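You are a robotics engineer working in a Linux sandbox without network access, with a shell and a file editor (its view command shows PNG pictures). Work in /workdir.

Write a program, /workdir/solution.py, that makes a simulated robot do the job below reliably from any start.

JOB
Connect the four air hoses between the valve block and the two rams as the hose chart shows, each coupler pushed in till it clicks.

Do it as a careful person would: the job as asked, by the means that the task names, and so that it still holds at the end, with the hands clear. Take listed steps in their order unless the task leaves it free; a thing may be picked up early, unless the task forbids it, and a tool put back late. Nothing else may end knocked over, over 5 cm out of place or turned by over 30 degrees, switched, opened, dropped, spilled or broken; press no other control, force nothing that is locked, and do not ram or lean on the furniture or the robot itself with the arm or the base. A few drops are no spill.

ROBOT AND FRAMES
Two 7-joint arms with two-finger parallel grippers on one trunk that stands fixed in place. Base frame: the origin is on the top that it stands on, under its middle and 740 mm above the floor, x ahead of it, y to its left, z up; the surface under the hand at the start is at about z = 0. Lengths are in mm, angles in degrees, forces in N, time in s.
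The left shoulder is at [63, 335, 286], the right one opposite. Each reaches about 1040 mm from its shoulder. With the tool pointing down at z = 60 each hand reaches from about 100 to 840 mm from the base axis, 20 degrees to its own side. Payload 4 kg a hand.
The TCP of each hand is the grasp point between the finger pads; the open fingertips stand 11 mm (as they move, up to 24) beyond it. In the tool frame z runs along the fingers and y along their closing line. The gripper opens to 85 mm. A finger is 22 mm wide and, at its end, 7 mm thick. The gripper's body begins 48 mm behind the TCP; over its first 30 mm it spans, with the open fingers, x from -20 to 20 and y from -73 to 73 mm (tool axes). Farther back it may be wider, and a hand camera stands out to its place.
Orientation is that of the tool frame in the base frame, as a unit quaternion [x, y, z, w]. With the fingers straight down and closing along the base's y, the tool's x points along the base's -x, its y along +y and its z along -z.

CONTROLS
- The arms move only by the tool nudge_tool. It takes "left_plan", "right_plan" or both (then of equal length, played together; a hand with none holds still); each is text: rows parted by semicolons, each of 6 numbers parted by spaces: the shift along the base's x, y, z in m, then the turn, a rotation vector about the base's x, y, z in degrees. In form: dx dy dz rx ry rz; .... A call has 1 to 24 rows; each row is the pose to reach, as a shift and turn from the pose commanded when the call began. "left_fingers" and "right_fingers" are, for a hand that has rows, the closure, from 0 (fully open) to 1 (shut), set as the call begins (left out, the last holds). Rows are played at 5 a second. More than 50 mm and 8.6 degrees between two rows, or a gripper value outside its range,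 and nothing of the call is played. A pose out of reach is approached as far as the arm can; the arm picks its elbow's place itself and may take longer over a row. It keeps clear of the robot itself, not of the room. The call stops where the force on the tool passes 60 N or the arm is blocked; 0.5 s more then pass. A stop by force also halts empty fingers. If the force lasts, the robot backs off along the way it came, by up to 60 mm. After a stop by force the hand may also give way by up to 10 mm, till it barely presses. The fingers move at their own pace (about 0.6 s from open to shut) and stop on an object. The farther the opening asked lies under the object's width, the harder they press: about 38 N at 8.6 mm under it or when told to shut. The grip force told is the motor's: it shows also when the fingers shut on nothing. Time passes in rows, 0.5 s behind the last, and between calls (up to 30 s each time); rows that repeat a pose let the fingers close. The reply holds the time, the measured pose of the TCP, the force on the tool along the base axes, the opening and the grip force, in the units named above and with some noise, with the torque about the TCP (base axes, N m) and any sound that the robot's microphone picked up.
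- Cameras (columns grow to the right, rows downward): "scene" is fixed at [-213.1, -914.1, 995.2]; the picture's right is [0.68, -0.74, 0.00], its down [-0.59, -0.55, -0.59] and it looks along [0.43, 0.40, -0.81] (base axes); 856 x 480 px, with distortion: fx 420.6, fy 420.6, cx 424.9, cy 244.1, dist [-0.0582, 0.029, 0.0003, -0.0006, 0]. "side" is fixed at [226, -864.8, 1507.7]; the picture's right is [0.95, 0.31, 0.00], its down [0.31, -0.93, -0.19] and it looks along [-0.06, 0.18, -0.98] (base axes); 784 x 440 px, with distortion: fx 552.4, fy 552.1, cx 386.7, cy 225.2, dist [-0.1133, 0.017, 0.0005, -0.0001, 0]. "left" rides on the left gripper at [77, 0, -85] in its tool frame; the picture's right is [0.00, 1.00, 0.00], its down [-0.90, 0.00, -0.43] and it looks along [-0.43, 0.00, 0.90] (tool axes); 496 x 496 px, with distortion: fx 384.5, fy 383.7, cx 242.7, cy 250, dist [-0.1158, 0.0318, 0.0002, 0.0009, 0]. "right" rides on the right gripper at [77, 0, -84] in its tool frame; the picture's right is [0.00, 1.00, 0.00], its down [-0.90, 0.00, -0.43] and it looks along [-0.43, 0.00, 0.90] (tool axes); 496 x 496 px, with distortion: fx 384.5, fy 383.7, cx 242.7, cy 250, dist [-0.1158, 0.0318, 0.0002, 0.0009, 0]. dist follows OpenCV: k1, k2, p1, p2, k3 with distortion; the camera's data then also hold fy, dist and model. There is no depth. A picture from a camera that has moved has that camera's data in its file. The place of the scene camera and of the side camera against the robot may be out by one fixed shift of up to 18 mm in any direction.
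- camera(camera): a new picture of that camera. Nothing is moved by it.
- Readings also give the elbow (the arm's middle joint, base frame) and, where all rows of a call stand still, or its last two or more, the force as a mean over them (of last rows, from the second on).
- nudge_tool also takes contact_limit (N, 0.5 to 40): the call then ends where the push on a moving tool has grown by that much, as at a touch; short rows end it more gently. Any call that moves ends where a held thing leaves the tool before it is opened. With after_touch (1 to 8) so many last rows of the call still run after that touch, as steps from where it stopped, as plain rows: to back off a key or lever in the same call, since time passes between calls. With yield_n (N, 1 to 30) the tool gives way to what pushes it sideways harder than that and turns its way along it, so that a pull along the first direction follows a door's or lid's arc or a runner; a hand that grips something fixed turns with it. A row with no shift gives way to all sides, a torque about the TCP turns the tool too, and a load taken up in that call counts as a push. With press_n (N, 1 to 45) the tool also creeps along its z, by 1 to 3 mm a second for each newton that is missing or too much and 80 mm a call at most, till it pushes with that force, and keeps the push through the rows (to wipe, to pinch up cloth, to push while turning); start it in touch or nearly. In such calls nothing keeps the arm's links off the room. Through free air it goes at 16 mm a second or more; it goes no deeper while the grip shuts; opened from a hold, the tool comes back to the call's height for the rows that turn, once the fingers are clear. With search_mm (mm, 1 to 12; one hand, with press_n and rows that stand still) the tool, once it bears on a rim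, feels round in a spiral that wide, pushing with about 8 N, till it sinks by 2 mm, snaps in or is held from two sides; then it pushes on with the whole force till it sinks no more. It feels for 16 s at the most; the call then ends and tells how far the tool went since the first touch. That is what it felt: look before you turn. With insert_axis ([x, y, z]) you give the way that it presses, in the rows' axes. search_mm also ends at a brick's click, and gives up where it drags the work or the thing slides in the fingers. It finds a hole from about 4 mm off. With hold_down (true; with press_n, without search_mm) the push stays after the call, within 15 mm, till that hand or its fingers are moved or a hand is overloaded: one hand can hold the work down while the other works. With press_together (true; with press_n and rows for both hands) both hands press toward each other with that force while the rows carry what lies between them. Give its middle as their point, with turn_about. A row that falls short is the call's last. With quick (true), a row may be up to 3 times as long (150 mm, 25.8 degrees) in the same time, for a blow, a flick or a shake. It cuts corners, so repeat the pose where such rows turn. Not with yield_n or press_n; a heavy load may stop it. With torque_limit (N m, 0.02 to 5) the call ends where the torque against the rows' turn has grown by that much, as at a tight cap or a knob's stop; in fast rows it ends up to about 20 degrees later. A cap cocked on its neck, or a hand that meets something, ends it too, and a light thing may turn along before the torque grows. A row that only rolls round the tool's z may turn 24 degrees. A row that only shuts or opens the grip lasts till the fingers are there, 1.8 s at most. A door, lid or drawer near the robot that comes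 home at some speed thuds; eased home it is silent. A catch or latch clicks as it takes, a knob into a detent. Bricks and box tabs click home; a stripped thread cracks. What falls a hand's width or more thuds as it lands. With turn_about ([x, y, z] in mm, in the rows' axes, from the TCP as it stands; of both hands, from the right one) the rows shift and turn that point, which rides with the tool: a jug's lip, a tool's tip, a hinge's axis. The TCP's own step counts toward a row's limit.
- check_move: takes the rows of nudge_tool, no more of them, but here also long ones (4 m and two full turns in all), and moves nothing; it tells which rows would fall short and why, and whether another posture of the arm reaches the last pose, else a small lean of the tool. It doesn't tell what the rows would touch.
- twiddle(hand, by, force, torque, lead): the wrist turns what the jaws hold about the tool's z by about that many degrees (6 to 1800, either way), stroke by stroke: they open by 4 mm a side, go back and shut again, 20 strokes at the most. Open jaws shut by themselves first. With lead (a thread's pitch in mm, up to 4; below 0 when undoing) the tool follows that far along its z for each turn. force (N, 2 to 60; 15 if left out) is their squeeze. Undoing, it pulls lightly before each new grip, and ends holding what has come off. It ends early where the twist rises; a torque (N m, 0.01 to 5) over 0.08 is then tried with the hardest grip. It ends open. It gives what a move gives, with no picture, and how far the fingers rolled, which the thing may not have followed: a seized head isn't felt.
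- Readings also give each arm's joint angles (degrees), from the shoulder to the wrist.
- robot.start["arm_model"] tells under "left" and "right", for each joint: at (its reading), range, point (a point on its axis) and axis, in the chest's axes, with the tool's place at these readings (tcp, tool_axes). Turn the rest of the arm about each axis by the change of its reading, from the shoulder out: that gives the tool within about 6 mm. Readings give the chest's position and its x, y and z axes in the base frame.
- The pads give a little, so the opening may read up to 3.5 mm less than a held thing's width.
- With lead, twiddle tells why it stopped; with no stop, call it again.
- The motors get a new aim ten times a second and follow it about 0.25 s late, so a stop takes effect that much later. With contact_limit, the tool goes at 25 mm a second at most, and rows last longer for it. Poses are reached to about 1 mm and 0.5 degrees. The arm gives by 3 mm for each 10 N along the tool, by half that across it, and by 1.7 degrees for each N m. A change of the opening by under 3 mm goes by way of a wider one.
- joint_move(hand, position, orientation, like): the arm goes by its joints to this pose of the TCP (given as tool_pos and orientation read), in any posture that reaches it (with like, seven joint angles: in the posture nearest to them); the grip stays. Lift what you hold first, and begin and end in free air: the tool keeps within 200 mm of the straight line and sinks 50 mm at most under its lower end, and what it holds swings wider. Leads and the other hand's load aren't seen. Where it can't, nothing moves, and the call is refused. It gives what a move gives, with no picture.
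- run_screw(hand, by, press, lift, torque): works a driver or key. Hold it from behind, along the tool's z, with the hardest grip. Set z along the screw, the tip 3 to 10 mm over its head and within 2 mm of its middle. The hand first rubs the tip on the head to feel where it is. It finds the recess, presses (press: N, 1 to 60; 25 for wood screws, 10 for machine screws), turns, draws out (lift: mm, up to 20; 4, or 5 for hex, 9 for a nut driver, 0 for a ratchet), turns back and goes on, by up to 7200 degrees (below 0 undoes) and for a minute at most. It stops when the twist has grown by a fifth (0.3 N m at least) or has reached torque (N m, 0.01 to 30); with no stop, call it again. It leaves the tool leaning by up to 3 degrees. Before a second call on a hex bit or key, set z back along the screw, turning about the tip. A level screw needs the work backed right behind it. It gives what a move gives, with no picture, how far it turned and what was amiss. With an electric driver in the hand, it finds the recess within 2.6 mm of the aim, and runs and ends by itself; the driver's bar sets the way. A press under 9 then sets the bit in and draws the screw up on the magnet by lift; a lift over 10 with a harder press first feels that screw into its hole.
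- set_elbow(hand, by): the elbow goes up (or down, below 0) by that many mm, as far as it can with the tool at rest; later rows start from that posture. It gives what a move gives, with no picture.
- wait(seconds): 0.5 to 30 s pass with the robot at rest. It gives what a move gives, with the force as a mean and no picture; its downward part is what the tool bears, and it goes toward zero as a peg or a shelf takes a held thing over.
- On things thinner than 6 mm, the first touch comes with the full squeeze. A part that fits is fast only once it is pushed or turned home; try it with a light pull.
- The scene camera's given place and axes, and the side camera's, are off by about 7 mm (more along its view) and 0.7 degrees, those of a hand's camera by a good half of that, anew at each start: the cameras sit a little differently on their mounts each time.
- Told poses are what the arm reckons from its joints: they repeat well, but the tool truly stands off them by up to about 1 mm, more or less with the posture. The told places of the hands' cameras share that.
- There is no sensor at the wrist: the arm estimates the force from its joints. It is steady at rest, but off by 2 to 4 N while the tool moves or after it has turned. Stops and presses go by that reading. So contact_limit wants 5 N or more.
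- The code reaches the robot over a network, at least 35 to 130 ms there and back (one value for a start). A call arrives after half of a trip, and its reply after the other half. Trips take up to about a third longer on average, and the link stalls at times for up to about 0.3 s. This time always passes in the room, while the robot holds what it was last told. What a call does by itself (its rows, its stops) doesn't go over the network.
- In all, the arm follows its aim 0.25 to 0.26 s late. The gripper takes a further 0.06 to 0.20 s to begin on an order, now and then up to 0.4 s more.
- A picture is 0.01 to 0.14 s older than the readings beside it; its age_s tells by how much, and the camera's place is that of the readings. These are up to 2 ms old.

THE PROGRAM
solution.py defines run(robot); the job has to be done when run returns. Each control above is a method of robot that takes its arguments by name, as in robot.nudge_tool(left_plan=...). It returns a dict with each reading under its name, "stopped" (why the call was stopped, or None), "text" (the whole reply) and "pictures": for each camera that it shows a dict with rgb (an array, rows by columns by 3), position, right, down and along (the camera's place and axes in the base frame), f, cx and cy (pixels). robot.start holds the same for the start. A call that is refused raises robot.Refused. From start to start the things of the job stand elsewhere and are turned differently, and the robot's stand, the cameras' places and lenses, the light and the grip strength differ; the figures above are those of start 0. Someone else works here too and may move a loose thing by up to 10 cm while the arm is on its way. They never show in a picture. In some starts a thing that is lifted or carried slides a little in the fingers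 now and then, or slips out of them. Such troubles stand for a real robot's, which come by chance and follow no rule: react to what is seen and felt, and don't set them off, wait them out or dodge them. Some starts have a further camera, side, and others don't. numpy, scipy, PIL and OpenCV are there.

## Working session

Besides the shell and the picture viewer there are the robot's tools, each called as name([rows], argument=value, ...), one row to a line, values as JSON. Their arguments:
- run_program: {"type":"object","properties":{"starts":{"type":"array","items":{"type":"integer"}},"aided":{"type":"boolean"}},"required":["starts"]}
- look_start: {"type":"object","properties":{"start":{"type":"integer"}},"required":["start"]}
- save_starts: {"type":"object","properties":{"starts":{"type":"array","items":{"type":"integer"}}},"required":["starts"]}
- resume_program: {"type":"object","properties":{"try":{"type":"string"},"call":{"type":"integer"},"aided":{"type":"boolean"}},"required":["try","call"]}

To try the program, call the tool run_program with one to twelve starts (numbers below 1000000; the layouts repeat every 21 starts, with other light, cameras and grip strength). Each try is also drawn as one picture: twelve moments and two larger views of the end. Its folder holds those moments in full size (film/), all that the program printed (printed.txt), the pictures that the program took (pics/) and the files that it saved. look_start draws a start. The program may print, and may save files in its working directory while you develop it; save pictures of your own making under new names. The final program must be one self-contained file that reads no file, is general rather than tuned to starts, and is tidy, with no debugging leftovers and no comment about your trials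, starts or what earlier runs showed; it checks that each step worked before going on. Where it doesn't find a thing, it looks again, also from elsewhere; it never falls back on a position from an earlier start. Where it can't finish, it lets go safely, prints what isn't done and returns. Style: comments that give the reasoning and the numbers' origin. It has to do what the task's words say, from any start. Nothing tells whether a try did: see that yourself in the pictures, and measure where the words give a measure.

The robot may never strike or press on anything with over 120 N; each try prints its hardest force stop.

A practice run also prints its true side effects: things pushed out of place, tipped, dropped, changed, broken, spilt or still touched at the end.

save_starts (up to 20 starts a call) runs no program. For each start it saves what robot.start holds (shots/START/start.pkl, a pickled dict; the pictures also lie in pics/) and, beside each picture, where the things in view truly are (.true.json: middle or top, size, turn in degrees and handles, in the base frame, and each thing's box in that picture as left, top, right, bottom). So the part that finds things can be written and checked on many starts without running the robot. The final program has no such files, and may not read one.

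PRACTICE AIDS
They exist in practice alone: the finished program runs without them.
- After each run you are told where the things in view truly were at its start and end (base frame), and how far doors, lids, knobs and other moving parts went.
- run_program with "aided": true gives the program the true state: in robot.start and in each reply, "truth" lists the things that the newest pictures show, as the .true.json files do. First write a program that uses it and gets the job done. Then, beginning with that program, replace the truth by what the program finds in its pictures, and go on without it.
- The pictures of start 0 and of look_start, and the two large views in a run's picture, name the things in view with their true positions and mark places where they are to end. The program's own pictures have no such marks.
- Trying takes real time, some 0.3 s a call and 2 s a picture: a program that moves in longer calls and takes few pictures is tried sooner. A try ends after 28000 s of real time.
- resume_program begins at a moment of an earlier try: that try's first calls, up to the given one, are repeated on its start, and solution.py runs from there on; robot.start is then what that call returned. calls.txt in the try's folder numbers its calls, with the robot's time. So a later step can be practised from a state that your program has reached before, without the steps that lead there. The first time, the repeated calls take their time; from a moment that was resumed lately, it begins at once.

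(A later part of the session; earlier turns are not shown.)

```bash
cd /workdir; cat src/00_head.py src/10_view.py src/20_find.py
```

```text
"""Connect the four air hoses of the filler air module as its hose chart shows.

The arm nearest to the module does the job; the other one is parked.  The
program finds the chart and the module, reads which colour belongs to which
port, measures the ports with the hand camera (which calibrates that camera as
well) and then plugs in one coupler after the other: look, grip from above,
carry, aim by the camera, push till it clicks, and try it with a light pull.

Lengths are in mm, angles in degrees, forces in N.  The table top is z = 0.
"""
import collections
import contextlib
import copy
import functools
import itertools

import cv2
import numpy as np
from scipy import ndimage
from scipy.optimize import approx_fprime, least_squares
from scipy.spatial import cKDTree
from scipy.spatial.transform import Rotation

UP = np.array([0.0, 0.0, 1.0])
COLOURS = ("blue", "green", "orange", "yellow")

# The module, triangulated with the hand camera.  Its frame has the origin on the table under the
# middle of the port face, x into that face, y to the left along it.
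PORT_NAMES = ("dose ram A", "dose ram B", "valve 1", "valve 2", "valve 3", "valve 4",
              "nozzle ram A", "nozzle ram B")
PORT_Y = np.array([232.0, 147.5, 67.5, 22.5, -22.5, -67.5, -147.5, -232.0])
PORT_Z = 40.0
MODULE_BOXES = np.array([  # low corner, high corner
    [[-3, -310, 0], [62, 310, 11]],      # base plate
    [[0, -91, 0], [50, 91, 77]],         # valve block
    [[26, -80, 0], [48, 80, 101]],       # solenoids with their override buttons
    [[0, 128, 0], [56, 252, 80]],        # dose ram
    [[0, -252, 0], [56, -128, 80]],      # nozzle ram
    [[15, -285, 0], [42, 285, 56]],      # piston rods and nuts
], float)

# The chart is an A3 sheet that leans back on a stand behind the module: its lean, the rough place of
# its lower edge (x, z), and how far left of its middle it draws the ports.
CHART_LEAN, CHART_FOOT = np.radians(30.0), (95.0, 106.0)
CHART_PORTS = np.array([172.0, 110.0, 51.0, 17.0, -17.0, -51.0, -110.0, -172.0])


# ------------------------------------------------------------------ geometry

def heading(yaw):
    """The level unit vector that points along this yaw."""
    a = np.radians(yaw)
    return np.array([np.cos(a), np.sin(a), 0.0])


def yaw_of(vector):
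    return float(np.degrees(np.arctan2(vector[1], vector[0])))


def wrap(angle):
    return (angle + 180.0) % 360.0 - 180.0


def turned(axes, angles):
    return Rotation.from_euler(axes, angles, degrees=True).as_matrix()


def unit(vectors):
    return vectors / (np.linalg.norm(vectors, axis=-1, keepdims=True) + 1e-9)


def axes_of(poses):
    """Forward, left and up of poses (x, y, z, yaw, pitch, roll); pitch > 0 lifts the nose."""
    return turned("ZXY", np.asarray(poses, float)[..., [3, 5, 4]] * [1, 1, -1])


def pose_from(place, axes):
    yaw, roll, pitch = Rotation.from_matrix(axes).as_euler("ZXY", degrees=True)
    return np.r_[place, yaw, -pitch, roll]


def around(poses, points):
    """Points given in the frame of each pose, as points in space."""
    poses = np.asarray(poses, float)
    return poses[..., None, :3] + np.asarray(points, float) @ np.swapaxes(axes_of(poses), -1, -2)


class Frame:
    """A frame that stands on the table."""

    def __init__(self, x, y, yaw):
        self.origin, self.yaw = np.array([x, y, 0.0]), float(yaw)
        self.axes = turned("z", yaw)

    def world(self, points):
        return np.asarray(points, float) @ self.axes.T + self.origin

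    def local(self, points):
        return (np.asarray(points, float) - self.origin) @ self.axes


def on_chart(left, up):
    """Places on the chart's sheet as points in the module's frame."""
    left, up = np.broadcast_arrays(np.asarray(left, float), np.asarray(up, float))
    return np.stack([CHART_FOOT[0] + up * np.sin(CHART_LEAN), left,
                     CHART_FOOT[1] + up * np.cos(CHART_LEAN)], -1)


# ------------------------------------------------------------------ pictures

class View:
    """One picture, white-balanced, with its camera."""

    def __init__(self, picture):
        self.place = np.array(picture["position"], float)
        u, _, vt = np.linalg.svd(np.array([picture[k] for k in ("right", "down", "along")], float))
        self.axes = u @ vt
        self.lens = np.array([[picture["f"], 0, picture["cx"]],
                              [0, picture.get("fy", picture["f"]), picture["cy"]], [0, 0, 1.0]])
        self.dist = np.array(picture.get("dist", np.zeros(5)), float)
        self.rgb = self.balanced(np.asarray(picture["rgb"], np.float32))

    @staticmethod
    def balanced(rgb):
        """Most of any picture is grey steel, wall or floor, so its commonest tint is the cast."""
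        pixels = rgb[::4, ::4].reshape(-1, 3)
        usable = (pixels.min(1) > 35) & (pixels.max(1) < 245)
        if usable.sum() < 200:
            return rgb
        tint = np.log(pixels[usable] / pixels[usable][:, 1:2])
        cast = np.zeros(3)
        for width in (0.5, 0.2, 0.1):
            near = np.abs(tint - cast).max(1) < width
            if near.any():
                cast = np.median(tint[near], 0)
        return rgb * np.exp(cast.mean() - cast).astype(np.float32)

    def maps(self):
        return colour_maps(self.rgb)

    def corrected(self, error):
        """The same picture with the camera shifted (mm) and turned (degrees) in its own axes."""
        view = copy.copy(self)
        view.place = self.place + error[:3] @ self.axes
        view.axes = Rotation.from_rotvec(error[3:], degrees=True).as_matrix() @ self.axes
        return view

    def seen_from(self, pose):
        """The same picture with the camera given in the frame of a pose."""
        view = copy.copy(self)
        view.place, view.axes = (self.place - pose[:3]) @ axes_of(pose), self.axes @ axes_of(pose)
        return view

    def project(self, points):
        """Pixels of points; those behind or far beside the camera land outside the picture."""
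        p = (np.asarray(points, float) - self.place) @ self.axes.T
        depth = np.maximum(p[..., 2], 1e-3)
        x, y = np.clip(p[..., 0] / depth, -3, 3), np.clip(p[..., 1] / depth, -3, 3)
        r = np.minimum(x * x + y * y, 2.0)
        k1, k2, p1, p2, k3 = self.dist
        gain = 1 + r * (k1 + r * (k2 + r * k3))
        return np.stack([
            self.lens[0, 0] * (x * gain + 2 * p1 * x * y + p2 * (r + 2 * x * x)) + self.lens[0, 2],
            self.lens[1, 1] * (y * gain + 2 * p2 * x * y + p1 * (r + 2 * y * y)) + self.lens[1, 2]], -1)

    def rays(self, pixels):
        pixels = np.asarray(pixels, float)
        if pixels.size == 0:
            return np.zeros((0, 3))
        flat = cv2.undistortPoints(pixels.reshape(-1, 1, 2), self.lens, self.dist).reshape(-1, 2)
        return (np.c_[flat, np.ones(len(flat))] @ self.axes).reshape(pixels.shape[:-1] + (3,))

    def at_height(self, pixels, z):
        """Where the pixels' rays come down to a height; far away if they do not."""
        rays = self.rays(pixels)
        return self.place + rays * ((z - self.place[2]) / np.minimum(rays[..., 2:], -1e-3))

    def inside(self, pixels, border=0):
        rows, columns = self.rgb.shape[:2]
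        return ((pixels >= border) & (pixels <= np.array([columns, rows]) - 1 - border)).all(-1)

    def sample(self, image, points):
        """Values of an image of this view at points in space; 0 outside of it."""
        return sample(image, self.project(points))


def sample(image, pixels):
    flat = np.asarray(pixels, np.float32).reshape(-1, 2)
    padded = np.zeros((-(-len(flat) // 1024) * 1024, 2), np.float32)  # remap wants a 2-D map
    padded[:len(flat)] = flat
    values = cv2.remap(image, padded.reshape(-1, 1024, 2), None, cv2.INTER_LINEAR)
    return values.reshape((-1,) + image.shape[2:])[:len(flat)].reshape(pixels.shape[:-1] + image.shape[2:])


def ramp(value, low, high):
    return np.clip((value - low) / (high - low), 0.0, 1.0)


def colour_maps(rgb):
    """For each hose colour and for brass, how much each pixel looks like it (0 to 1)."""
    hue, saturation, value = cv2.split(cv2.cvtColor(rgb / 255.0, cv2.COLOR_RGB2HSV))
    # Hue, its tolerance and the least saturation, as the hand cameras show them.  Brass (saturation
    # 0.57) has the hue of the yellow plastic (0.78), so the brass map takes in that plastic too.
    paints = {"blue": (207, 22, 0.4), "green": (130, 38, 0.28), "orange": (14, 16, 0.42),
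              "yellow": (46, 12, 0.61), "brass": (43, 14, 0.32)}
    return {name: (ramp(tolerance - np.abs(wrap(hue - middle)), -3, 3) * ramp(value, 0.08, 0.16)
                   * ramp(saturation - least, -0.09, 0.09)) for name, (middle, tolerance, least) in paints.items()}


# ------------------------------------------------------------------ the module, roughly

def tones(rgb):
    """Lightness and blueness, the two things that tell the module's painted parts apart."""
    logs = np.log(np.asarray(rgb, np.float32) + 20)
    return np.stack([logs.mean(-1), 1.5 * (logs[..., 2] - logs[..., 0])], -1)


@functools.cache
def module_pattern():
    """Points, outward normals and tones of the module and of the table before it."""
    # Rough colours will do: they are only compared by correlation.
    blue, black, grey, steel = (35, 80, 135), (38, 38, 42), (135, 138, 145), (120, 118, 115)
    front, top = (-1, 0, 0), (0, 0, 1)
    block, caps = np.linspace(-84, 84, 10), np.array([137, 158, 222, 243])
    solenoids = [-72, -52, -32, -12, 18, 38, 58, 74]
    patches = [([0], block, [18, 30, 50, 70], front, blue), ([4, 22], block, [77], top, blue),
               ([26], solenoids, [88], front, black), ([36], solenoids, [99], top, black),
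               ([0], -caps, [18, 40, 70], front, black), ([6, 28, 48], -caps, [79], top, black),
               ([0], caps, [18, 70], front, grey), ([6, 48], caps, [79], top, grey),
               ([-20, -45], np.linspace(-260, 260, 18), [0], top, steel),
               ([8, 28, 50], [-300, -275, 275, 300], [11], top, steel)]
    rows = [(point, normal, colour) for xs, ys, zs, normal, colour in patches
            for point in itertools.product(xs, ys, zs)]
    points, normals, colours = (np.array(column, float) for column in zip(*rows))
    return points, normals, tones(colours)


def match_module(view, image, stands):
    """Correlation between the module, set down at each (x, y, yaw), and an image of tones and visibility."""
    points, normals, wanted = module_pattern()
    axes = turned("z", stands[:, 2:])
    placed = np.einsum("kij,nj->kni", axes, points)
    placed[..., :2] += stands[:, None, :2]
    facing = np.clip(np.einsum("kij,nj,kni->kn", axes, normals, unit(view.place - placed)), 0, 1)
    seen = view.sample(image, placed)
    weight = (facing * seen[..., 2])[..., None]
    total = weight.sum(1, keepdims=True) + 1e-6
    a, b = (v - (v * weight).sum(1, keepdims=True) / total for v in (seen[..., :2], wanted[None]))
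    together, spread_a, spread_b = ((weight * v).sum((1, 2)) for v in (a * b, a * a, b * b))
    # A match that is mostly hidden, or much paler than the paint, is no evidence.
    shown = ramp(total[:, 0, 0] / (facing.sum(1) + 1e-6), 0.3, 0.8)
    return shown * together / np.sqrt(np.maximum(spread_a, 0.4 * spread_b) * spread_b + 1e-6)


def find_module(view, hidden, near=np.zeros(3), within=1300.0):
    """The correlation and the frame of the module's best match in a picture.

    The search starts from every blue spot, as if it were the valve block.
    """
    usable = (~hidden).astype(np.float32)
    pixels = np.argwhere(ndimage.binary_opening(view.maps["blue"] * usable > 0.3, np.ones((2, 2))))[:, ::-1]
    spots = np.unique(np.round(view.at_height(pixels, 60.0)[:, :2] / 25), axis=0) * 25
    spots = spots[np.linalg.norm(spots - near[:2], axis=1) < within]
    if not len(spots):
        return 0.0, None
    stands = np.array([[*spot, yaw] for yaw in range(0, 360, 12) for spot in spots])
    pixel_size = np.linalg.norm(np.r_[np.median(spots, 0), 0] - view.place) / view.lens[0, 0]
    offsets = np.array(list(itertools.product((-1, 0, 1), repeat=3)))
    for blur, step, keep in ((9, 10, 40), (6, 6, 12), (4, 3, 4), (3, 1.5, 2), (3, 0.7, 1)):
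        image = np.dstack([cv2.GaussianBlur(tones(view.rgb), (0, 0), blur / pixel_size), usable])
        scores = np.concatenate([match_module(view, image, part)
                                 for part in np.array_split(stands, len(stands) // 1000 + 1)])
        stands = stands[np.argsort(-scores)[:keep]]
        for _ in range(3):
            tries = stands[:, None] + offsets * [step, step, step * 0.4]
            scores = match_module(view, image, tries.reshape(-1, 3)).reshape(len(stands), -1)
            stands = tries[np.arange(len(stands)), scores.argmax(1)]
    return float(scores.max()), Frame(*stands[0])


def module_guesses(view):
    """The three best matches in a picture: the chart's drawing and blue boards match somewhat too."""
    guesses, hidden = [], np.zeros(view.rgb.shape[:2], bool)
    for _ in range(3):
        score, module = find_module(view, hidden)
        if score < 0.5:
            break
        guesses.append((score, module))
        hidden |= module_silhouette(view, module)
    return guesses


def silhouette(view, corners):
    """Mask of the pixels that the hull of these corners covers."""
    mask = np.zeros(view.rgb.shape[:2], np.uint8)
    if ((corners - view.place) @ view.axes[2] > 0).all():
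        cv2.fillConvexPoly(mask, cv2.convexHull(np.round(view.project(corners)).astype(np.int32)), 1)
    return mask.astype(bool)


def module_silhouette(view, module):
    return np.any([silhouette(view, module.world(list(itertools.product(*box.T)))) for box in MODULE_BOXES[1:]], 0)


def open_fingers(view):
    """Mask of the pixels that the open fingers cover in a hand camera's picture."""
    rows, columns = np.indices(view.rgb.shape[:2])
    return (rows > 285) & (np.abs(columns - view.lens[0, 2]) > 118) | (rows > 478)
```

```bash
cd /workdir; cat src/30_ports.py src/35_couplers.py
```

```text
# ------------------------------------------------------------------ ports and chart, exactly

def port_places(module):
    return module.world(np.c_[np.zeros(8), PORT_Y, np.full(8, PORT_Z)])


def see_port(view, module, port, reach):
    """The pixel of a free port's hole, sought within `reach` mm of where it should be, or None.

    Seen square on, a port is a black hole of 7 mm in a brass hexagon of 19 mm.
    """
    centre = port_places(module)[port]
    sight = unit(view.place - centre)
    if -sight @ module.axes[:, 0] < 0.3 or not view.inside(view.project(centre), 14):
        return None
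    step = 0.4
    ticks = np.arange(-round((reach + 15) / step), round((reach + 15) / step) + 1) * step
    left, up = np.meshgrid(ticks, ticks)
    points = centre + left[..., None] * module.axes[:, 1] + up[..., None] * UP
    logs = np.log(view.sample(view.rgb, points) + 15)
    red, warm = logs[..., 0], logs[..., 0] - logs[..., 2]
    radius = np.hypot(*np.meshgrid(*[np.arange(-35, 36) * step] * 2))

    def ring(image, inner, outer):
        kernel = (ramp(radius, inner - 0.3, inner + 0.3) * ramp(-radius, -outer - 0.3, -outer + 0.3)).astype(np.float32)
        return cv2.filter2D(image, -1, kernel / kernel.sum())

    hole = ring(red, 4.6, 8.0) - ring(red, -1, 2.8)
    brass = ring(warm, 5.0, 8.5) - ring(warm, 11.5, 13.5)
    score = np.where(np.hypot(left, up) <= reach, np.minimum(hole, 1.6 * brass), -1)
    row, column = np.unravel_index(score.argmax(), score.shape)
    if score[row, column] < 0.4:
        return None
    # The hole's own edge gives the centre, whatever the brass happens to mirror.
    window = np.hypot(left - left[row, column], up - up[row, column])
    dark, light = np.percentile(red[window < 3], 25), np.percentile(red[(window > 4.6) & (window < 8)], 20)
    weight = ramp(-red, -(0.35 * dark + 0.65 * light), -(0.65 * dark + 0.35 * light) + 1e-3) * (window < 5.2)
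    if light < dark + 0.25 or not 18 < weight.sum() * step ** 2 < 62:
        return None
    return view.project((points * weight[..., None]).sum((0, 1)) / weight.sum())


def fit_module(views, sightings, module):
    """The module's frame and the hand camera's mounting error that explain the ports' pixels.

    sightings are (index of the view, port, pixel).  Also gives each sighting's miss in pixels.
    """
    def misses(x):
        places = port_places(Frame(*x[:3]))
        pixels = [view.corrected(x[3:]).project(places) for view in views]
        return np.array([pixels[index][port] - pixel for index, port, pixel in sightings])

    # The camera's given place is good to about 4 mm and 0.4 degrees, a sighting to 0.7 pixels.
    fit = least_squares(lambda x: np.r_[misses(x).ravel() / 0.7, x[3:6] / 4, x[6:] / 0.4],
                        np.r_[module.origin[:2], module.yaw, np.zeros(6)], loss="soft_l1", f_scale=1.5)
    return Frame(*fit.x[:3]), fit.x[3:], np.linalg.norm(misses(fit.x), axis=1)


def read_chart(view, module):
    """For each colour its two ports, the left one first, or None if the chart is not shown whole.

    The chart draws the ports in a row as they are on the module, and each hose as a line from one
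    to another, so the order of the lines' eight ends is the order of the ports.
    """
    left, up = np.meshgrid(np.arange(330, -331, -1.0), np.arange(0, 300, 1.0))
    pivot = on_chart(0, 100) * [1, 1, 0]
    for turn in (0, 7, -7, 14, -14, 21, -21, 28, -28):  # it need not stand square to the module
        sheet = module.world((on_chart(left, up) - pivot) @ turned("z", turn).T + pivot)
        behind = module.local(view.at_height(view.project(sheet[::10, ::10]), 80.0))[..., 0] > 60
        behind = np.kron(behind, np.ones((10, 10), bool))[:left.shape[0], :left.shape[1]]
        ends = []
        for colour in COLOURS:
            # Of all that is painted in this colour, the line's level stretch is the lowest long thing.
            level = ndimage.binary_opening(behind & (view.sample(view.maps[colour], sheet) > 0.4), np.ones((1, 25)))
            pieces = [left[0, columns] for _, columns in ndimage.find_objects(ndimage.label(level)[0])]
            for piece in [piece for piece in pieces if len(piece) > 40][:1]:
                ends += [(piece.max() - 3, colour), (piece.min() + 3, colour)]
        if len(ends) < 8:
            continue
        places, colours = zip(*sorted(ends, reverse=True))
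        misses = np.polyval(np.polyfit(CHART_PORTS, places, 1), CHART_PORTS) - places
        pairs = {colour: tuple(port for port in range(8) if colours[port] == colour) for colour in COLOURS}
        # Every hose has to join one port of the valve block to one of a ram.
        if np.abs(misses).max() < 10 and all(sum(2 <= port <= 5 for port in pair) == 1 for pair in pairs.values()):
            return pairs
    return None


# ------------------------------------------------------------------ couplers

# A coupler, measured in close pictures, as (place along its axis, radius) from the point where it
# is gripped, the middle of its coloured sleeve.  Seated, its collar lies on the port.
SLEEVE = ((-15, 5), (-9, 8), (10, 8))
COLLAR = ((10, 8), (19, 8))
NIPPLE = ((19, 3.5), (30, 3.5), (32, 2))
RADIUS, SEATED, TIP = 8.0, 19.0, 32.0
HOSE_RADIUS = 3.5


def grid_of(*ticks):
    return np.array(list(itertools.product(*ticks)), float)


def coupler_score(view, colour, poses):
    """How well a picture shows a coupler at each pose: the weakest of its marks counts most."""
    own, brass = view.maps[colour], view.maps["brass"]

    def seen(image, along, across):
        values = view.sample(image, around(poses, grid_of(along, across, [0])))
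        return values.reshape(len(poses), len(along), len(across))

    marks = np.array([
        seen(own, (-7, -2, 3, 8), (-5.5, 0, 5.5)).mean((1, 2)),                     # the sleeve
        1 - seen(own, (-7, 0, 7), (-12, 12)).mean((1, 2)),                          # nothing beside it
        1 - seen(own, (-19, -23), (-8, 8)).mean((1, 2)),                            # a neck behind it
        seen(own, (-19, -26, -33, -40, -47), (-5, -2.5, 0, 2.5, 5)).max(2).mean(1),  # the hose goes on
        ramp(seen(brass, (13, 16, 23, 27), (-2.5, 0, 2.5)).mean((1, 2)), 0, 0.7),   # brass before it
        1 - seen(own, (14, 17, 37, 43), (-3, 3)).mean((1, 2))])                     # and no plastic
    whole = view.inside(view.project(around(poses, grid_of((-22, TIP), (-8, 8), [0])))).all(1)
    return whole * (marks.min(0) + 2 * marks.mean(0)) / 3


def spot_couplers(view, colour, height=RADIUS):
    """(score, pose) of the couplers of a colour in a picture, taken to lie level at this height."""
    own = view.maps[colour]
    scale = view.lens[0, 0] / (view.place[2] - height)
    # Blurred by 4 mm a hose keeps 0.62 of its colour and a sleeve 0.95; boards survive far more blur.
    thick, broad = (cv2.GaussianBlur(own, (0, 0), blur * scale) for blur in (4, 14))
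    patches, count = ndimage.label((thick > 0.74) & (broad < 0.7))
    found = []
    for pixel in ndimage.center_of_mass(patches > 0, patches, range(1, count + 1)):
        poses = grid_of((-6, -3, 0, 3, 6), (-6, -3, 0, 3, 6), [0], range(0, 360, 12), [0], [0])
        poses[:, :3] += view.at_height(np.array([pixel[::-1]]), height)
        best = poses[coupler_score(view, colour, poses).argmax()]
        poses = best + grid_of(np.arange(-3, 4), np.arange(-3, 4), [0], np.arange(-9, 10, 3), [0], [0])
        scores = coupler_score(view, colour, poses)
        if scores.max() > 0.75:
            found.append((float(scores.max()), poses[scores > scores.max() - 0.01].mean(0)))
    return found


def coverage(view, pose, profile, pixels, softness):
    """How much of each pixel a turned part of a coupler covers."""
    angles = np.radians(np.arange(0, 360, 20))
    rims = [(along, radius * np.cos(a), radius * np.sin(a)) for along, radius in profile for a in angles]
    outline = view.project(around(pose, rims))
    hull = outline[cv2.convexHull(outline.astype(np.float32), returnPoints=False)[:, 0]]
    normals = unit((np.roll(hull, -1, 0) - hull)[:, ::-1] * [1, -1])
    outside = (pixels @ normals.T - (hull * normals).sum(1)).max(1)
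    return ramp(-outside, -softness, softness)


def fit_coupler(views, colour, guess, spreads):
    """The coupler's pose that best explains the pictures, and the mean misfit (0 to 1) that is left.

    spreads tell how well x, y, z, yaw and pitch of the guess are known.
    """
    window = grid_of(np.arange(-16, 38, 0.7), np.arange(-12.6, 12.7, 0.7), [0])

    def misfits(x, samples, softness):
        pose, parts = np.r_[x, 0], []
        for view, pixels, own, brass in samples:
            sleeve, collar, nipple = (coverage(view, pose, part, pixels, softness) for part in (SLEEVE, COLLAR, NIPPLE))
            metal = np.maximum(collar, nipple)
            if (view.place - pose[:3]) @ axes_of(pose)[:, 0] > COLLAR[0][0]:  # seen from the front
                sleeve = sleeve * (1 - metal)
            else:
                metal = metal * (1 - sleeve)
            # Brass mirrors dark things too, so its outline counts for less than the plastic's.
            parts += [(sleeve - own)[window[:, 0] < 19], 0.4 * (metal - brass * (1 - own))[window[:, 0] > 4]]
        return np.concatenate(parts)

    def residuals(x, samples, softness):
        return np.r_[misfits(x, samples, softness), (x - guess[:5]) / spreads]

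    x = np.array(guess[:5], float)
    for softness in (5.0, 1.5):  # pixels; the blurred round widens the basin
        samples = []
        for view in views:
            pixels = view.project(around(np.r_[x, 0], window))
            own, brass = (sample(cv2.GaussianBlur(view.maps[name], (0, 0), softness / 2), pixels)
                          for name in (colour, "brass"))
            samples.append((view, pixels, own, brass))
        x = least_squares(residuals, x, lambda x, *more: approx_fprime(x, residuals, 0.1, *more), args=(samples, softness),
                          x_scale=[1, 1, 1, 3, 3], max_nfev=15, ftol=1e-4).x
    return np.r_[x, 0], float(np.abs(misfits(x, samples, softness)).mean())


def measure_coupler(views, colour, guess):
    """The pose of the coupler nearest to a guess, from two close pictures; None if they do not show one."""
    sights = []
    for view in views:
        poses = [pose for _, pose in spot_couplers(view, colour, guess[2])]
        sights += sorted(poses, key=lambda pose: np.linalg.norm(pose[:2] - guess[:2]))[:1]
    # Seen flat from behind a coupler hides its brass and is not spotted; then the fit starts from the guess.
    if len(sights) == 2 and np.linalg.norm(sights[0][:2] - sights[1][:2]) < 30:
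        # It may lie on other hoses or droop over the table's edge: its height is where the two lines
        # of sight come closest.
        heights = np.arange(-40.0, 70.0)[:, None]
        a, b = (view.place + (sight[:3] - view.place) * (heights - view.place[2]) / (sight[2] - view.place[2])
                for view, sight in zip(views, sights))
        best = (np.linalg.norm(a - b, axis=1) + 0.08 * np.abs(heights[:, 0] - RADIUS)).argmin()
        guess = np.r_[(a[best] + b[best]) / 2, sights[0][3:]]
    pose, misfit = fit_coupler(views, colour, guess, [8, 8, 3, 10, 2])
    if abs(pose[2] - RADIUS) < 3:  # on the table, which is known better than the pictures tell
        pose, misfit = fit_coupler(views, colour, np.r_[pose[:2], RADIUS, pose[3], 0, 0], [8, 8, 0.02, 10, 0.05])
    return pose if misfit < 0.15 else None


def spot_handles(points, anchor):
    """(pose, lead) of places where a hose lies flat, `lead` mm short of an end that points away from anchor."""
    handles = []
    for centre in np.unique(np.round(points[:, :2] / 20), axis=0) * 20:
        near = points[np.linalg.norm(points[:, :2] - centre, axis=1) < 20, :2]
        offsets = points[:, :2] - near.mean(0)
        distances = np.linalg.norm(offsets, axis=1)
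        # A raised stretch falls on different places in different pictures, and so looks broad.
        spreads, axes = np.linalg.eigh(np.cov(np.vstack([offsets[distances < 20], np.zeros((2, 2))]).T))
        way = axes[:, 1] * np.sign(axes[:, 1] @ (near.mean(0) - anchor[:2]))
        lead = distances[(distances < 190) & (offsets @ way > 0.6 * distances)].max(initial=0) - TIP
        pose = np.r_[near.mean(0), RADIUS, yaw_of(way), 0, 0]
        if (spreads[0] < 3.5 ** 2 and spreads[1] > 9.5 ** 2 and 35 < lead < 145
                and all(np.linalg.norm(pose[:2] - other[:2]) > 20 for other, _ in handles)):
            handles.append((pose, lead))
    return handles


def measure_handle(view, colour, guess):
    """The pose of a hose near a guess, from a close picture taken along it; None if it is not there."""
    along, across = np.arange(-15, 16, 3), np.arange(-18, 18.1, 0.5)
    points = around(guess, grid_of(along, across, [HOSE_RADIUS - RADIUS]))
    seen = view.sample(view.maps[colour], points).reshape(len(along), -1)
    widths = 0.5 * seen.sum(1)
    if widths.min() < HOSE_RADIUS or np.median(widths) > 4 * HOSE_RADIUS:
        return None
    slope, offset = np.polyfit(along, seen @ across / seen.sum(1), 1)
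    return np.r_[around(guess, [[0, offset, 0]])[0], guess[3] + np.degrees(np.arctan(slope)), 0, 0]
```

```bash
cd /workdir; cat src/40_kin.py src/50_arm.py
```

```text
# ------------------------------------------------------------------ the arm's postures

# A hand pose is (x, y, z, yaw, pitch, roll).  x, y, z is the grip point, where the axis of a held
# coupler runs between the pads: the nearly shut fingertips stand 23.5 mm beyond the TCP, and a
# coupler of 8 mm radius lies on the table, so it is held by their last 7 mm.  yaw is the way the
# coupler points and the hand camera looks; pitch > 0 points the fingers that way too; roll turns
# the hand about the coupler.
GRIP_DEPTH = 17.0
FINGERS_DOWN = np.diag([-1.0, 1.0, -1.0])
CAMERA_PLACE = np.array([77.0, 0.0, -85.0])  # tool axes

# Balls (x, y, z, radius; tool axes) that cover the nearly shut gripper, its camera and the wrist,
# as seen from the other hand.
HAND_BALLS = np.array(
    [[0, side * y, z, r] for side in (1, -1)
     for y, z, r in ((16, 10, 11), (20, -12, 14), (28, -32, 16), (40, -55, 20), (49, -76, 21))]
    + [[0, 0, -68, 20], [-41, 0, -106, 24], [78, 0, -103, 27], [60, 25, -153, 24], [60, -25, -153, 24]]
    + [[0, 0, z, r] for z, r in ((-118, 40), (-155, 40), (-195, 40), (-235, 42), (-275, 46))], float)
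LINK_RADIUS = 50.0
# The trunk's post and its leaning pole (two ends and a radius each), from the pictures.  The robot
# refuses moves that come near the pole's upper part, so that is taken thicker.
POST = [((0, 0, 0), (0, 0, 120), 48), ((20, 0, 120), (-110, 0, 120), 32), ((-20, 0, 130), (-108, 0, 300), 25),
        ((-108, 0, 300), (-420, 0, 900), 90)]


def tool_axes(poses):
    return axes_of(poses) @ FINGERS_DOWN


def tool_place(poses):
    return np.asarray(poses, float)[..., :3] - GRIP_DEPTH * tool_axes(poses)[..., 2]


def pose_of(place, axes):
    return pose_from(place + GRIP_DEPTH * axes[:, 2], axes @ FINGERS_DOWN)


def backed_off(pose, distance):
    """The pose drawn back along the fingers."""
    return np.r_[pose[:3] - distance * tool_axes(pose)[:, 2], pose[3:]]


def view_pose(target, distance, yaw, tilt, roll=0.0):
    """The pose whose camera sees a target from a distance, looking `tilt` ahead of straight down."""
    sight = 16.0  # degrees off the fingers' direction: the middle of what the fingers leave free
    axes = tool_axes([0, 0, 0, yaw, tilt - sight, roll])
    camera = target - distance * axes @ [-np.sin(np.radians(sight)), 0, np.cos(np.radians(sight))]
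    return pose_of(camera - axes @ CAMERA_PLACE, axes)


def densify(waypoints):
    """Poses at most 25 mm and 7 degrees apart along a path, and which of them are its waypoints."""
    poses, marks = [np.asarray(waypoints[0], float)], [0]
    for goal in np.asarray(waypoints[1:], float):
        step = goal - poses[-1]
        count = int(np.ceil(max(np.linalg.norm(step[:3]) / 25, np.abs(step[3:]).max() / 7, 1)))
        poses.extend(np.linspace(poses[-1], goal, count + 1)[1:])
        marks.append(len(poses) - 1)
    return np.array(poses), marks


def spin(axis, angles):
    """Rotation matrices about y (axis 1) or z (axis 2) for an array of angles."""
    cos, sin = np.cos(np.radians(angles)), np.sin(np.radians(angles))
    i, j = (axis + 1) % 3, (axis + 2) % 3
    matrices = np.zeros(np.shape(angles) + (3, 3))
    matrices[..., axis, axis] = 1
    matrices[..., i, i] = matrices[..., j, j] = cos
    matrices[..., i, j], matrices[..., j, i] = -sin, sin
    return matrices


def zyz_angles(matrices):
    """Both triples of joint angles with which a roll-pitch-roll joint makes these rotations."""
    first = np.degrees(np.stack([np.arctan2(matrices[..., 1, 2], matrices[..., 0, 2]),
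                                 np.arccos(np.clip(matrices[..., 2, 2], -1, 1)),
                                 np.arctan2(matrices[..., 2, 1], -matrices[..., 2, 0])], -1))
    return first, wrap(first * [1, -1, 1] + [180, 0, 180])


def segment_distance(points, a, b):
    a, b = np.asarray(a, float), np.asarray(b, float)
    along = ((points - a) * (b - a)).sum(-1) / ((b - a) ** 2).sum(-1)
    return np.linalg.norm(points - a - np.clip(along, 0, 1)[..., None] * (b - a), axis=-1)


def box_distance(points, boxes):
    outside = np.maximum(boxes[:, 0] - points[..., None, :], points[..., None, :] - boxes[:, 1])
    return np.linalg.norm(np.maximum(outside, 0), axis=-1).min(-1)


Run = collections.namedtuple("Run", "cost poses postures marks")  # marks: which poses are the waypoints


class Body:
    """An arm as shoulder, elbow and wrist, and what it has to keep clear of.

    The real joints are offset by up to 13 mm, which is left out: the postures found here only
    tell joint_move which of its own to take.
    """

    SWIVELS = np.radians(np.arange(-84, 85, 6))  # of the elbow, from straight up

    def __init__(self, start, hand):
        model = start["arm_model"][hand]
        points, axes, now = (np.array(model[key], float) for key in ("point", "axis", "at"))
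        chest = np.array(start["chest position"], float)
        self.shoulder = np.r_[points[0, :2], points[1, 2]] @ np.array(start["chest axes"]) + chest
        self.upper, self.fore = np.linalg.norm(points[3] - points[1]), np.linalg.norm(points[5] - points[3])
        self.wrist = np.linalg.norm(np.array(model["tcp"]) - points[5])
        # The two arms count their rolling joints in opposite senses.
        links = [UP, points[3] - points[1], points[5] - points[3], np.array(model["tcp"]) - points[5]]
        self.signs = np.ones(7)
        self.signs[::2] = [np.sign(axis @ link) for axis, link in zip(axes[::2], links)]
        self.limits = np.array(model["range"], float)
        self.limits += np.array([[7, -7]] * 3 + [[22, -3], [7, -7], [5, -5], [7, -7]])  # room for the left-out offsets
        self.column = (self.shoulder * [1, 1, 0], self.shoulder, LINK_RADIUS)
        self.module = None
        self.rods = list(POST)

    def chain(self, joints):
        """Elbow, wrist, TCP and tool axes of postures."""
        a = np.moveaxis(np.asarray(joints, float) * self.signs, -1, 0)
        upper = spin(2, a[0]) @ spin(1, a[1]) @ spin(2, a[2])
        fore = upper @ spin(1, a[3])
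        tool = fore @ spin(2, a[4]) @ spin(1, a[5]) @ spin(2, a[6] + 180)
        elbow = self.shoulder + self.upper * upper[..., 2]
        wrist = elbow + self.fore * fore[..., 2]
        return elbow, wrist, wrist + self.wrist * tool[..., 2], tool

    def as_rods(self, joints):
        """This arm as an obstacle for the other one."""
        elbow, wrist, place, _ = self.chain(joints)
        return [self.column, (self.shoulder, elbow, LINK_RADIUS + 15), (elbow, wrist, LINK_RADIUS + 15), (wrist, place, 110)]

    def room_around(self, centres, radii, spare):
        """How far balls stay from all that is fixed; the module may be neared up to `spare`."""
        room = np.min([segment_distance(centres, a, b) - r for a, b, r in self.rods], 0) - 15
        if self.module is None:
            return (np.minimum(room, centres[..., 2] - 375) - radii).min(-1)
        local = self.module.local(centres)
        x, y, z = np.moveaxis(local, -1, 0)
        # The chart stands 70 mm or more behind the port face and up to 100 mm aside; a wall is behind it.
        over_sheet = (62 - x) * np.cos(CHART_LEAN) + (z - CHART_FOOT[1]) * np.sin(CHART_LEAN)
        chart = np.max([62 - x, over_sheet, np.abs(y) - 310, z - 365], 0) - 10 - spare
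        # Beyond the hoses' area stand other things, none of them higher than the chart.
        unknown = np.maximum(np.minimum(680 - np.abs(y), x + 560), z - 365)
        module = box_distance(local, MODULE_BOXES) - spare
        return (np.min([room, chart, 320 - x, unknown, module], 0) - radii).min(-1)

    def hand_room(self, place, tool, spare):
        centres = place[..., None, :] + HAND_BALLS[:, :3] @ np.swapaxes(tool, -1, -2)
        column = segment_distance(centres, *self.column[:2]) - LINK_RADIUS - 15
        return np.minimum(self.room_around(centres, HAND_BALLS[:, 3], spare), (column - HAND_BALLS[:, 3]).min(-1))

    def arm_room(self, elbow, wrist, place, tool):
        fractions = np.array([[0.0], [0.33], [0.66], [1.0]])
        links = np.concatenate([elbow[..., None, :] + fractions * (end - elbow)[..., None, :]
                                for end in (wrist, (self.shoulder + elbow) / 2)], -2)
        hand = place[..., None, :] + HAND_BALLS[:, :3] @ np.swapaxes(tool, -1, -2)
        own = segment_distance(hand, self.shoulder, elbow[..., None, :]) - HAND_BALLS[:, 3] - LINK_RADIUS - 12
        room = np.minimum(self.room_around(links, LINK_RADIUS, 20), links[..., 2].min(-1) - 190)
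        return np.minimum(room, own.min(-1))

    def reachable(self, poses, spare=1.0):
        """A quick first test of poses: the wrist within the elbow's range, the hand clear."""
        tool, place = tool_axes(poses), tool_place(poses)
        span = np.linalg.norm(place - self.wrist * tool[..., 2] - self.shoulder, axis=-1)
        far, near = np.sqrt(self.upper ** 2 + self.fore ** 2
                            + 2 * self.upper * self.fore * np.cos(np.radians(self.limits[3])))
        return (span > near) & (span < far) & (self.hand_room(place, tool, spare) > 0)

    def postures(self, poses):
        """For each pose all postures (elbow swivels x shoulder and wrist branches) and their strain."""
        tool, place = tool_axes(poses), tool_place(poses)
        wrist = place - self.wrist * tool[..., 2]
        span = np.linalg.norm(wrist - self.shoulder, axis=-1)[:, None, None]
        line = (wrist - self.shoulder)[:, None] / span
        high = unit(UP - line * line[..., 2:])
        out = np.cos(self.SWIVELS)[:, None] * high + np.sin(self.SWIVELS)[:, None] * np.cross(line, high)
        along = (span ** 2 + self.upper ** 2 - self.fore ** 2) / (2 * span)
        elbow = self.shoulder + along * line + np.sqrt(np.maximum(self.upper ** 2 - along ** 2, 1)) * out
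        z, fore = unit(elbow - self.shoulder), unit(wrist[:, None] - elbow)
        y = unit(np.cross(z, fore))
        upper = np.stack([np.cross(y, z), y, z], -1)
        bend = np.degrees(np.arccos(np.clip((z * fore).sum(-1), -1, 1)))
        rest = np.swapaxes(upper @ spin(1, bend), -1, -2) @ tool[:, None] @ spin(2, 180.0)
        joints = np.concatenate([np.concatenate([shoulder, bend[..., None], hand], -1)
                                 for shoulder in zyz_angles(upper) for hand in zyz_angles(rest)], 1) * self.signs
        room = self.arm_room(*np.broadcast_arrays(elbow, wrist[:, None], place[:, None]), tool[:, None])
        slack = np.minimum(joints - self.limits[:, 0], self.limits[:, 1] - joints)
        # Straight moves near a joint's end or with a straight wrist make the robot swing its elbow.
        strain = (np.tile(self.SWIVELS ** 2 + ramp(-room, -40, 0) ** 2, 4)
                  + (ramp(-slack[..., [0, 2, 4, 6]], -25, 0) ** 2).sum(-1)
                  + 3 * ramp(-np.abs(joints[..., 5]), -22, -8) ** 2)
        return joints, np.where((slack.min(-1) > 0) & (np.tile(room, 4) > 0), strain, np.inf)

    def can_take(self, poses):
        """For each pose, whether some posture takes it."""
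        poses = np.asarray(poses, float)
        able = self.reachable(poses)
        if able.any():
            able[able] = np.isfinite(self.postures(poses[able])[1]).any(1)
        return able

    def plan(self, waypoints, joints_now, from_here=False, spare=1.0):
        """The least strained run of postures along a path (dynamic programming).

        Gives a Run or None.  With from_here it has to begin at the present posture; else the way
        to its beginning only adds to the cost.
        """
        poses, marks = densify(waypoints)
        if not self.reachable(poses[1:] if from_here else poses, spare).all():
            return None
        joints, strain = self.postures(poses)
        if from_here:
            joints[0], strain[0] = joints_now, np.r_[0.0, np.full(strain.shape[1] - 1, np.inf)]
        states = [np.flatnonzero(np.isfinite(row)) for row in strain]
        if min(map(len, states)) == 0:
            return None
        cost = strain[0, states[0]] + np.abs(joints[0, states[0]] - joints_now).sum(-1) / 40
        parents = []
        for k in range(1, len(poses)):
            step = np.abs(joints[k, states[k], None] - joints[k - 1, states[k - 1]])
            total = np.where(step.max(-1) < 28, cost + (step ** 2).sum(-1) / 900, np.inf)
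            parents.append(total.argmin(1))
            cost = total.min(1) + strain[k, states[k]] * (1.0 if k in marks else 0.15)
            if not np.isfinite(cost).any():
                return None
        chosen = [int(cost.argmin())]
        for parent in reversed(parents):
            chosen.insert(0, parent[chosen[0]])
        return Run(float(cost.min()), poses, np.array([joints[k, states[k][i]] for k, i in enumerate(chosen)]), marks)

    def sweep_is_free(self, a, b):
        """Whether the empty hand can go straight through joint space from one posture to the other."""
        run = np.linspace(a, b, int(np.abs(b - a).max() / 4) + 3)
        elbow, wrist, place, tool = self.chain(run)
        # Keep 25 mm from the module and above the hoses' bows, except as close as the ends are.
        room = np.min([self.hand_room(place, tool, 25.0), self.arm_room(elbow, wrist, place, tool),
                       place[:, 2] - 105], 0)
        fraction = np.linspace(0, 1, len(run))
        allowed = np.minimum(room[0], 0) * ramp(-fraction, -0.4, -0.1) + np.minimum(room[-1], 0) * ramp(fraction, 0.6, 0.9)
        return bool((room >= allowed - 1).all())

    def route(self, a, b):
        """Postures to pass on a free way from a to b, b included; None if none is found."""
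        if self.sweep_is_free(a, b):
            return [b]
        random = np.random.default_rng(0)
        for count, spread in ((1, 12), (1, 30), (2, 25), (2, 45), (3, 45)):
            fractions = np.sort(random.uniform(0.1, 0.9, (150, count, 1)), 1)
            # Leaning the shoulder back and opening the elbow lifts the hand, which is what mostly helps.
            detours = random.normal([0, -0.6, 0, -0.6, 0, 0, 0], [1, 0.7, 0.7, 0.7, 0.4, 0.6, 0.3], (150, count, 7))
            vias = np.clip(a + fractions * (b - a) + spread * detours, *self.limits.T)
            ways = sorted(([a, *via, b] for via in vias), key=lambda way: np.abs(np.diff(way, axis=0)).max(1).sum())
            for way in ways:
                if all(self.sweep_is_free(p, q) for p, q in zip(way, way[1:])):
                    return way[1:]
        return None

    def strays(self, a, b, poses=None):
        """How far (mm, degrees) the tool leaves these poses, or else its straight line, on a joint move."""
        _, _, place, tool = self.chain(np.linspace(a, b, 12 if poses is None else len(poses)))
        if poses is None:
            sink = min(place[0, 2], place[-1, 2]) - place[:, 2].min()
            return max(segment_distance(place, place[0], place[-1] + 1e-3).max(), 4 * sink), 0.0
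        turn = Rotation.from_matrix(tool @ np.swapaxes(tool_axes(poses), -1, -2)).magnitude()
        return np.linalg.norm(place - tool_place(poses), axis=1)[1:].max(), np.degrees(turn[1:].max())


# ------------------------------------------------------------------ driving an arm

class Setback(Exception):
    """A step did not work; the job goes on from a fresh look."""


class Arm:
    """One arm of the robot: its moves, its readings and its camera."""

    def __init__(self, robot, hand):
        self.robot, self.hand = robot, hand
        self.body = Body(robot.start, hand)
        self.camera_error = np.zeros(6)
        self.heard = ""
        self.take(robot.start)
        self.aim = self.pose

    def take(self, reply):
        def read(name):
            return np.array(reply[f"{self.hand}_{name}"], float)

        self.pose = pose_of(read("tool_pos"), Rotation.from_quat(read("orientation")).as_matrix())
        self.joints, self.force, self.width = read("joint angles"), read("contact_force"), float(read("width"))
        self.stopped = reply["stopped"]
        self.heard += " ".join(line for line in reply["text"].splitlines() if line.startswith("heard"))
        if self.stopped:
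            self.aim = self.pose  # a stop makes the measured pose the commanded one

    def look(self, calibrated=True):
        view = View(self.robot.camera(camera=self.hand)["pictures"][self.hand])
        return view.corrected(self.camera_error) if calibrated else view

    def line(self, goal, speed=200.0, opening=None, rest=0, **options):
        """Move straight to a pose at a speed (mm/s) and stay there for `rest` rows."""
        if opening is not None:
            options[f"{self.hand}_fingers"] = float(1 - opening / 85)
        while True:
            shift = tool_place(goal) - tool_place(self.aim)
            turn = Rotation.from_matrix(tool_axes(goal) @ tool_axes(self.aim).T).as_rotvec(degrees=True)
            count = int(np.ceil(max(np.linalg.norm(shift) / (speed / 5), np.linalg.norm(turn) / 7, 1)))
            fractions = np.minimum(np.arange(1, count + rest + 1) / count, 1)[:24]
            rows = fractions[:, None] * np.r_[shift / 1000, turn]
            self.aim = pose_of(tool_place(self.aim) + fractions[-1] * shift,
                               Rotation.from_rotvec(rows[-1, 3:], degrees=True).as_matrix() @ tool_axes(self.aim))
            plan = "; ".join(" ".join(f"{value:.5f}" for value in row) for row in rows)
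            self.take(self.robot.nudge_tool(**{f"{self.hand}_plan": plan}, **options))
            if self.stopped or fractions[-1] == 1:
                return not self.stopped

    def set_fingers(self, opening):
        # Four rows and the pause after them outlast the gripper's delay and its stroke.
        self.line(self.aim, opening=opening, rest=3)

    def swing(self, joints, pose=None):
        """One joint move to a posture, ending exactly at `pose` if that is given; False if it is refused."""
        if pose is None:
            pose = pose_of(*self.body.chain(joints)[2:])
        try:
            reply = self.robot.joint_move(hand=self.hand, position=tool_place(pose).tolist(), like=joints.tolist(),
                                          orientation=Rotation.from_matrix(tool_axes(pose)).as_quat().tolist())
        except self.robot.Refused:
            return False
        self.aim = np.array(pose, float)
        self.take(reply)
        if self.stopped:
            raise Setback(f"a move was stopped ({self.stopped})")
        return True

    def travel(self, joints, pose=None):
        """Take the empty hand through free air to a posture; False if it does not get there."""
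        way, here = self.body.route(self.joints, joints), self.joints
        if way is None:
            return False
        while way:
            # joint_move refuses a swing of 200 mm from the straight line or a dip of 50 mm.
            if self.body.strays(here, way[0])[0] > 150:
                way.insert(0, (here + way[0]) / 2)
            else:
                here = way.pop(0)
                if not self.swing(here, None if way else pose):
                    return False
        return True

    def visit(self, choices, like=None):
        """Go to one of these poses, the earlier and the nearer the better; False if none can be taken."""
        choices = np.asarray(choices, float)
        choices = choices[self.body.reachable(choices, spare=25.0)]
        runs = (self.body.plan([pose], self.joints if like is None else like) for pose in choices)
        runs = list(itertools.islice(filter(None, runs), 8))
        best = np.argsort([run.cost + 0.3 * rank for rank, run in enumerate(runs)])[:3]
        return any(self.travel(runs[k].postures[0], runs[k].poses[0]) for k in best)

    def follow(self, poses, postures):
        """Go along planned postures in as few joint moves as keep near the path."""
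        at = 0
        while at < len(poses) - 1:
            goal = at + 1
            while goal < len(poses) - 1:
                off, turn = self.body.strays(postures[at], postures[goal + 1], poses[at:goal + 2])
                # High up, there is nothing to touch.
                if off > 12 + 18 * ramp(poses[at:goal + 2, 2].min(), 120, 300) or turn > 12:
                    break
                goal += 1
            # Where the robot will not go by its joints, it goes straight and picks its elbow's place itself.
            if not self.swing(postures[goal], poses[goal]) and not all(map(self.line, poses[at + 1:goal + 1])):
                raise Setback(f"a move was stopped ({self.stopped})")
            at = goal
```

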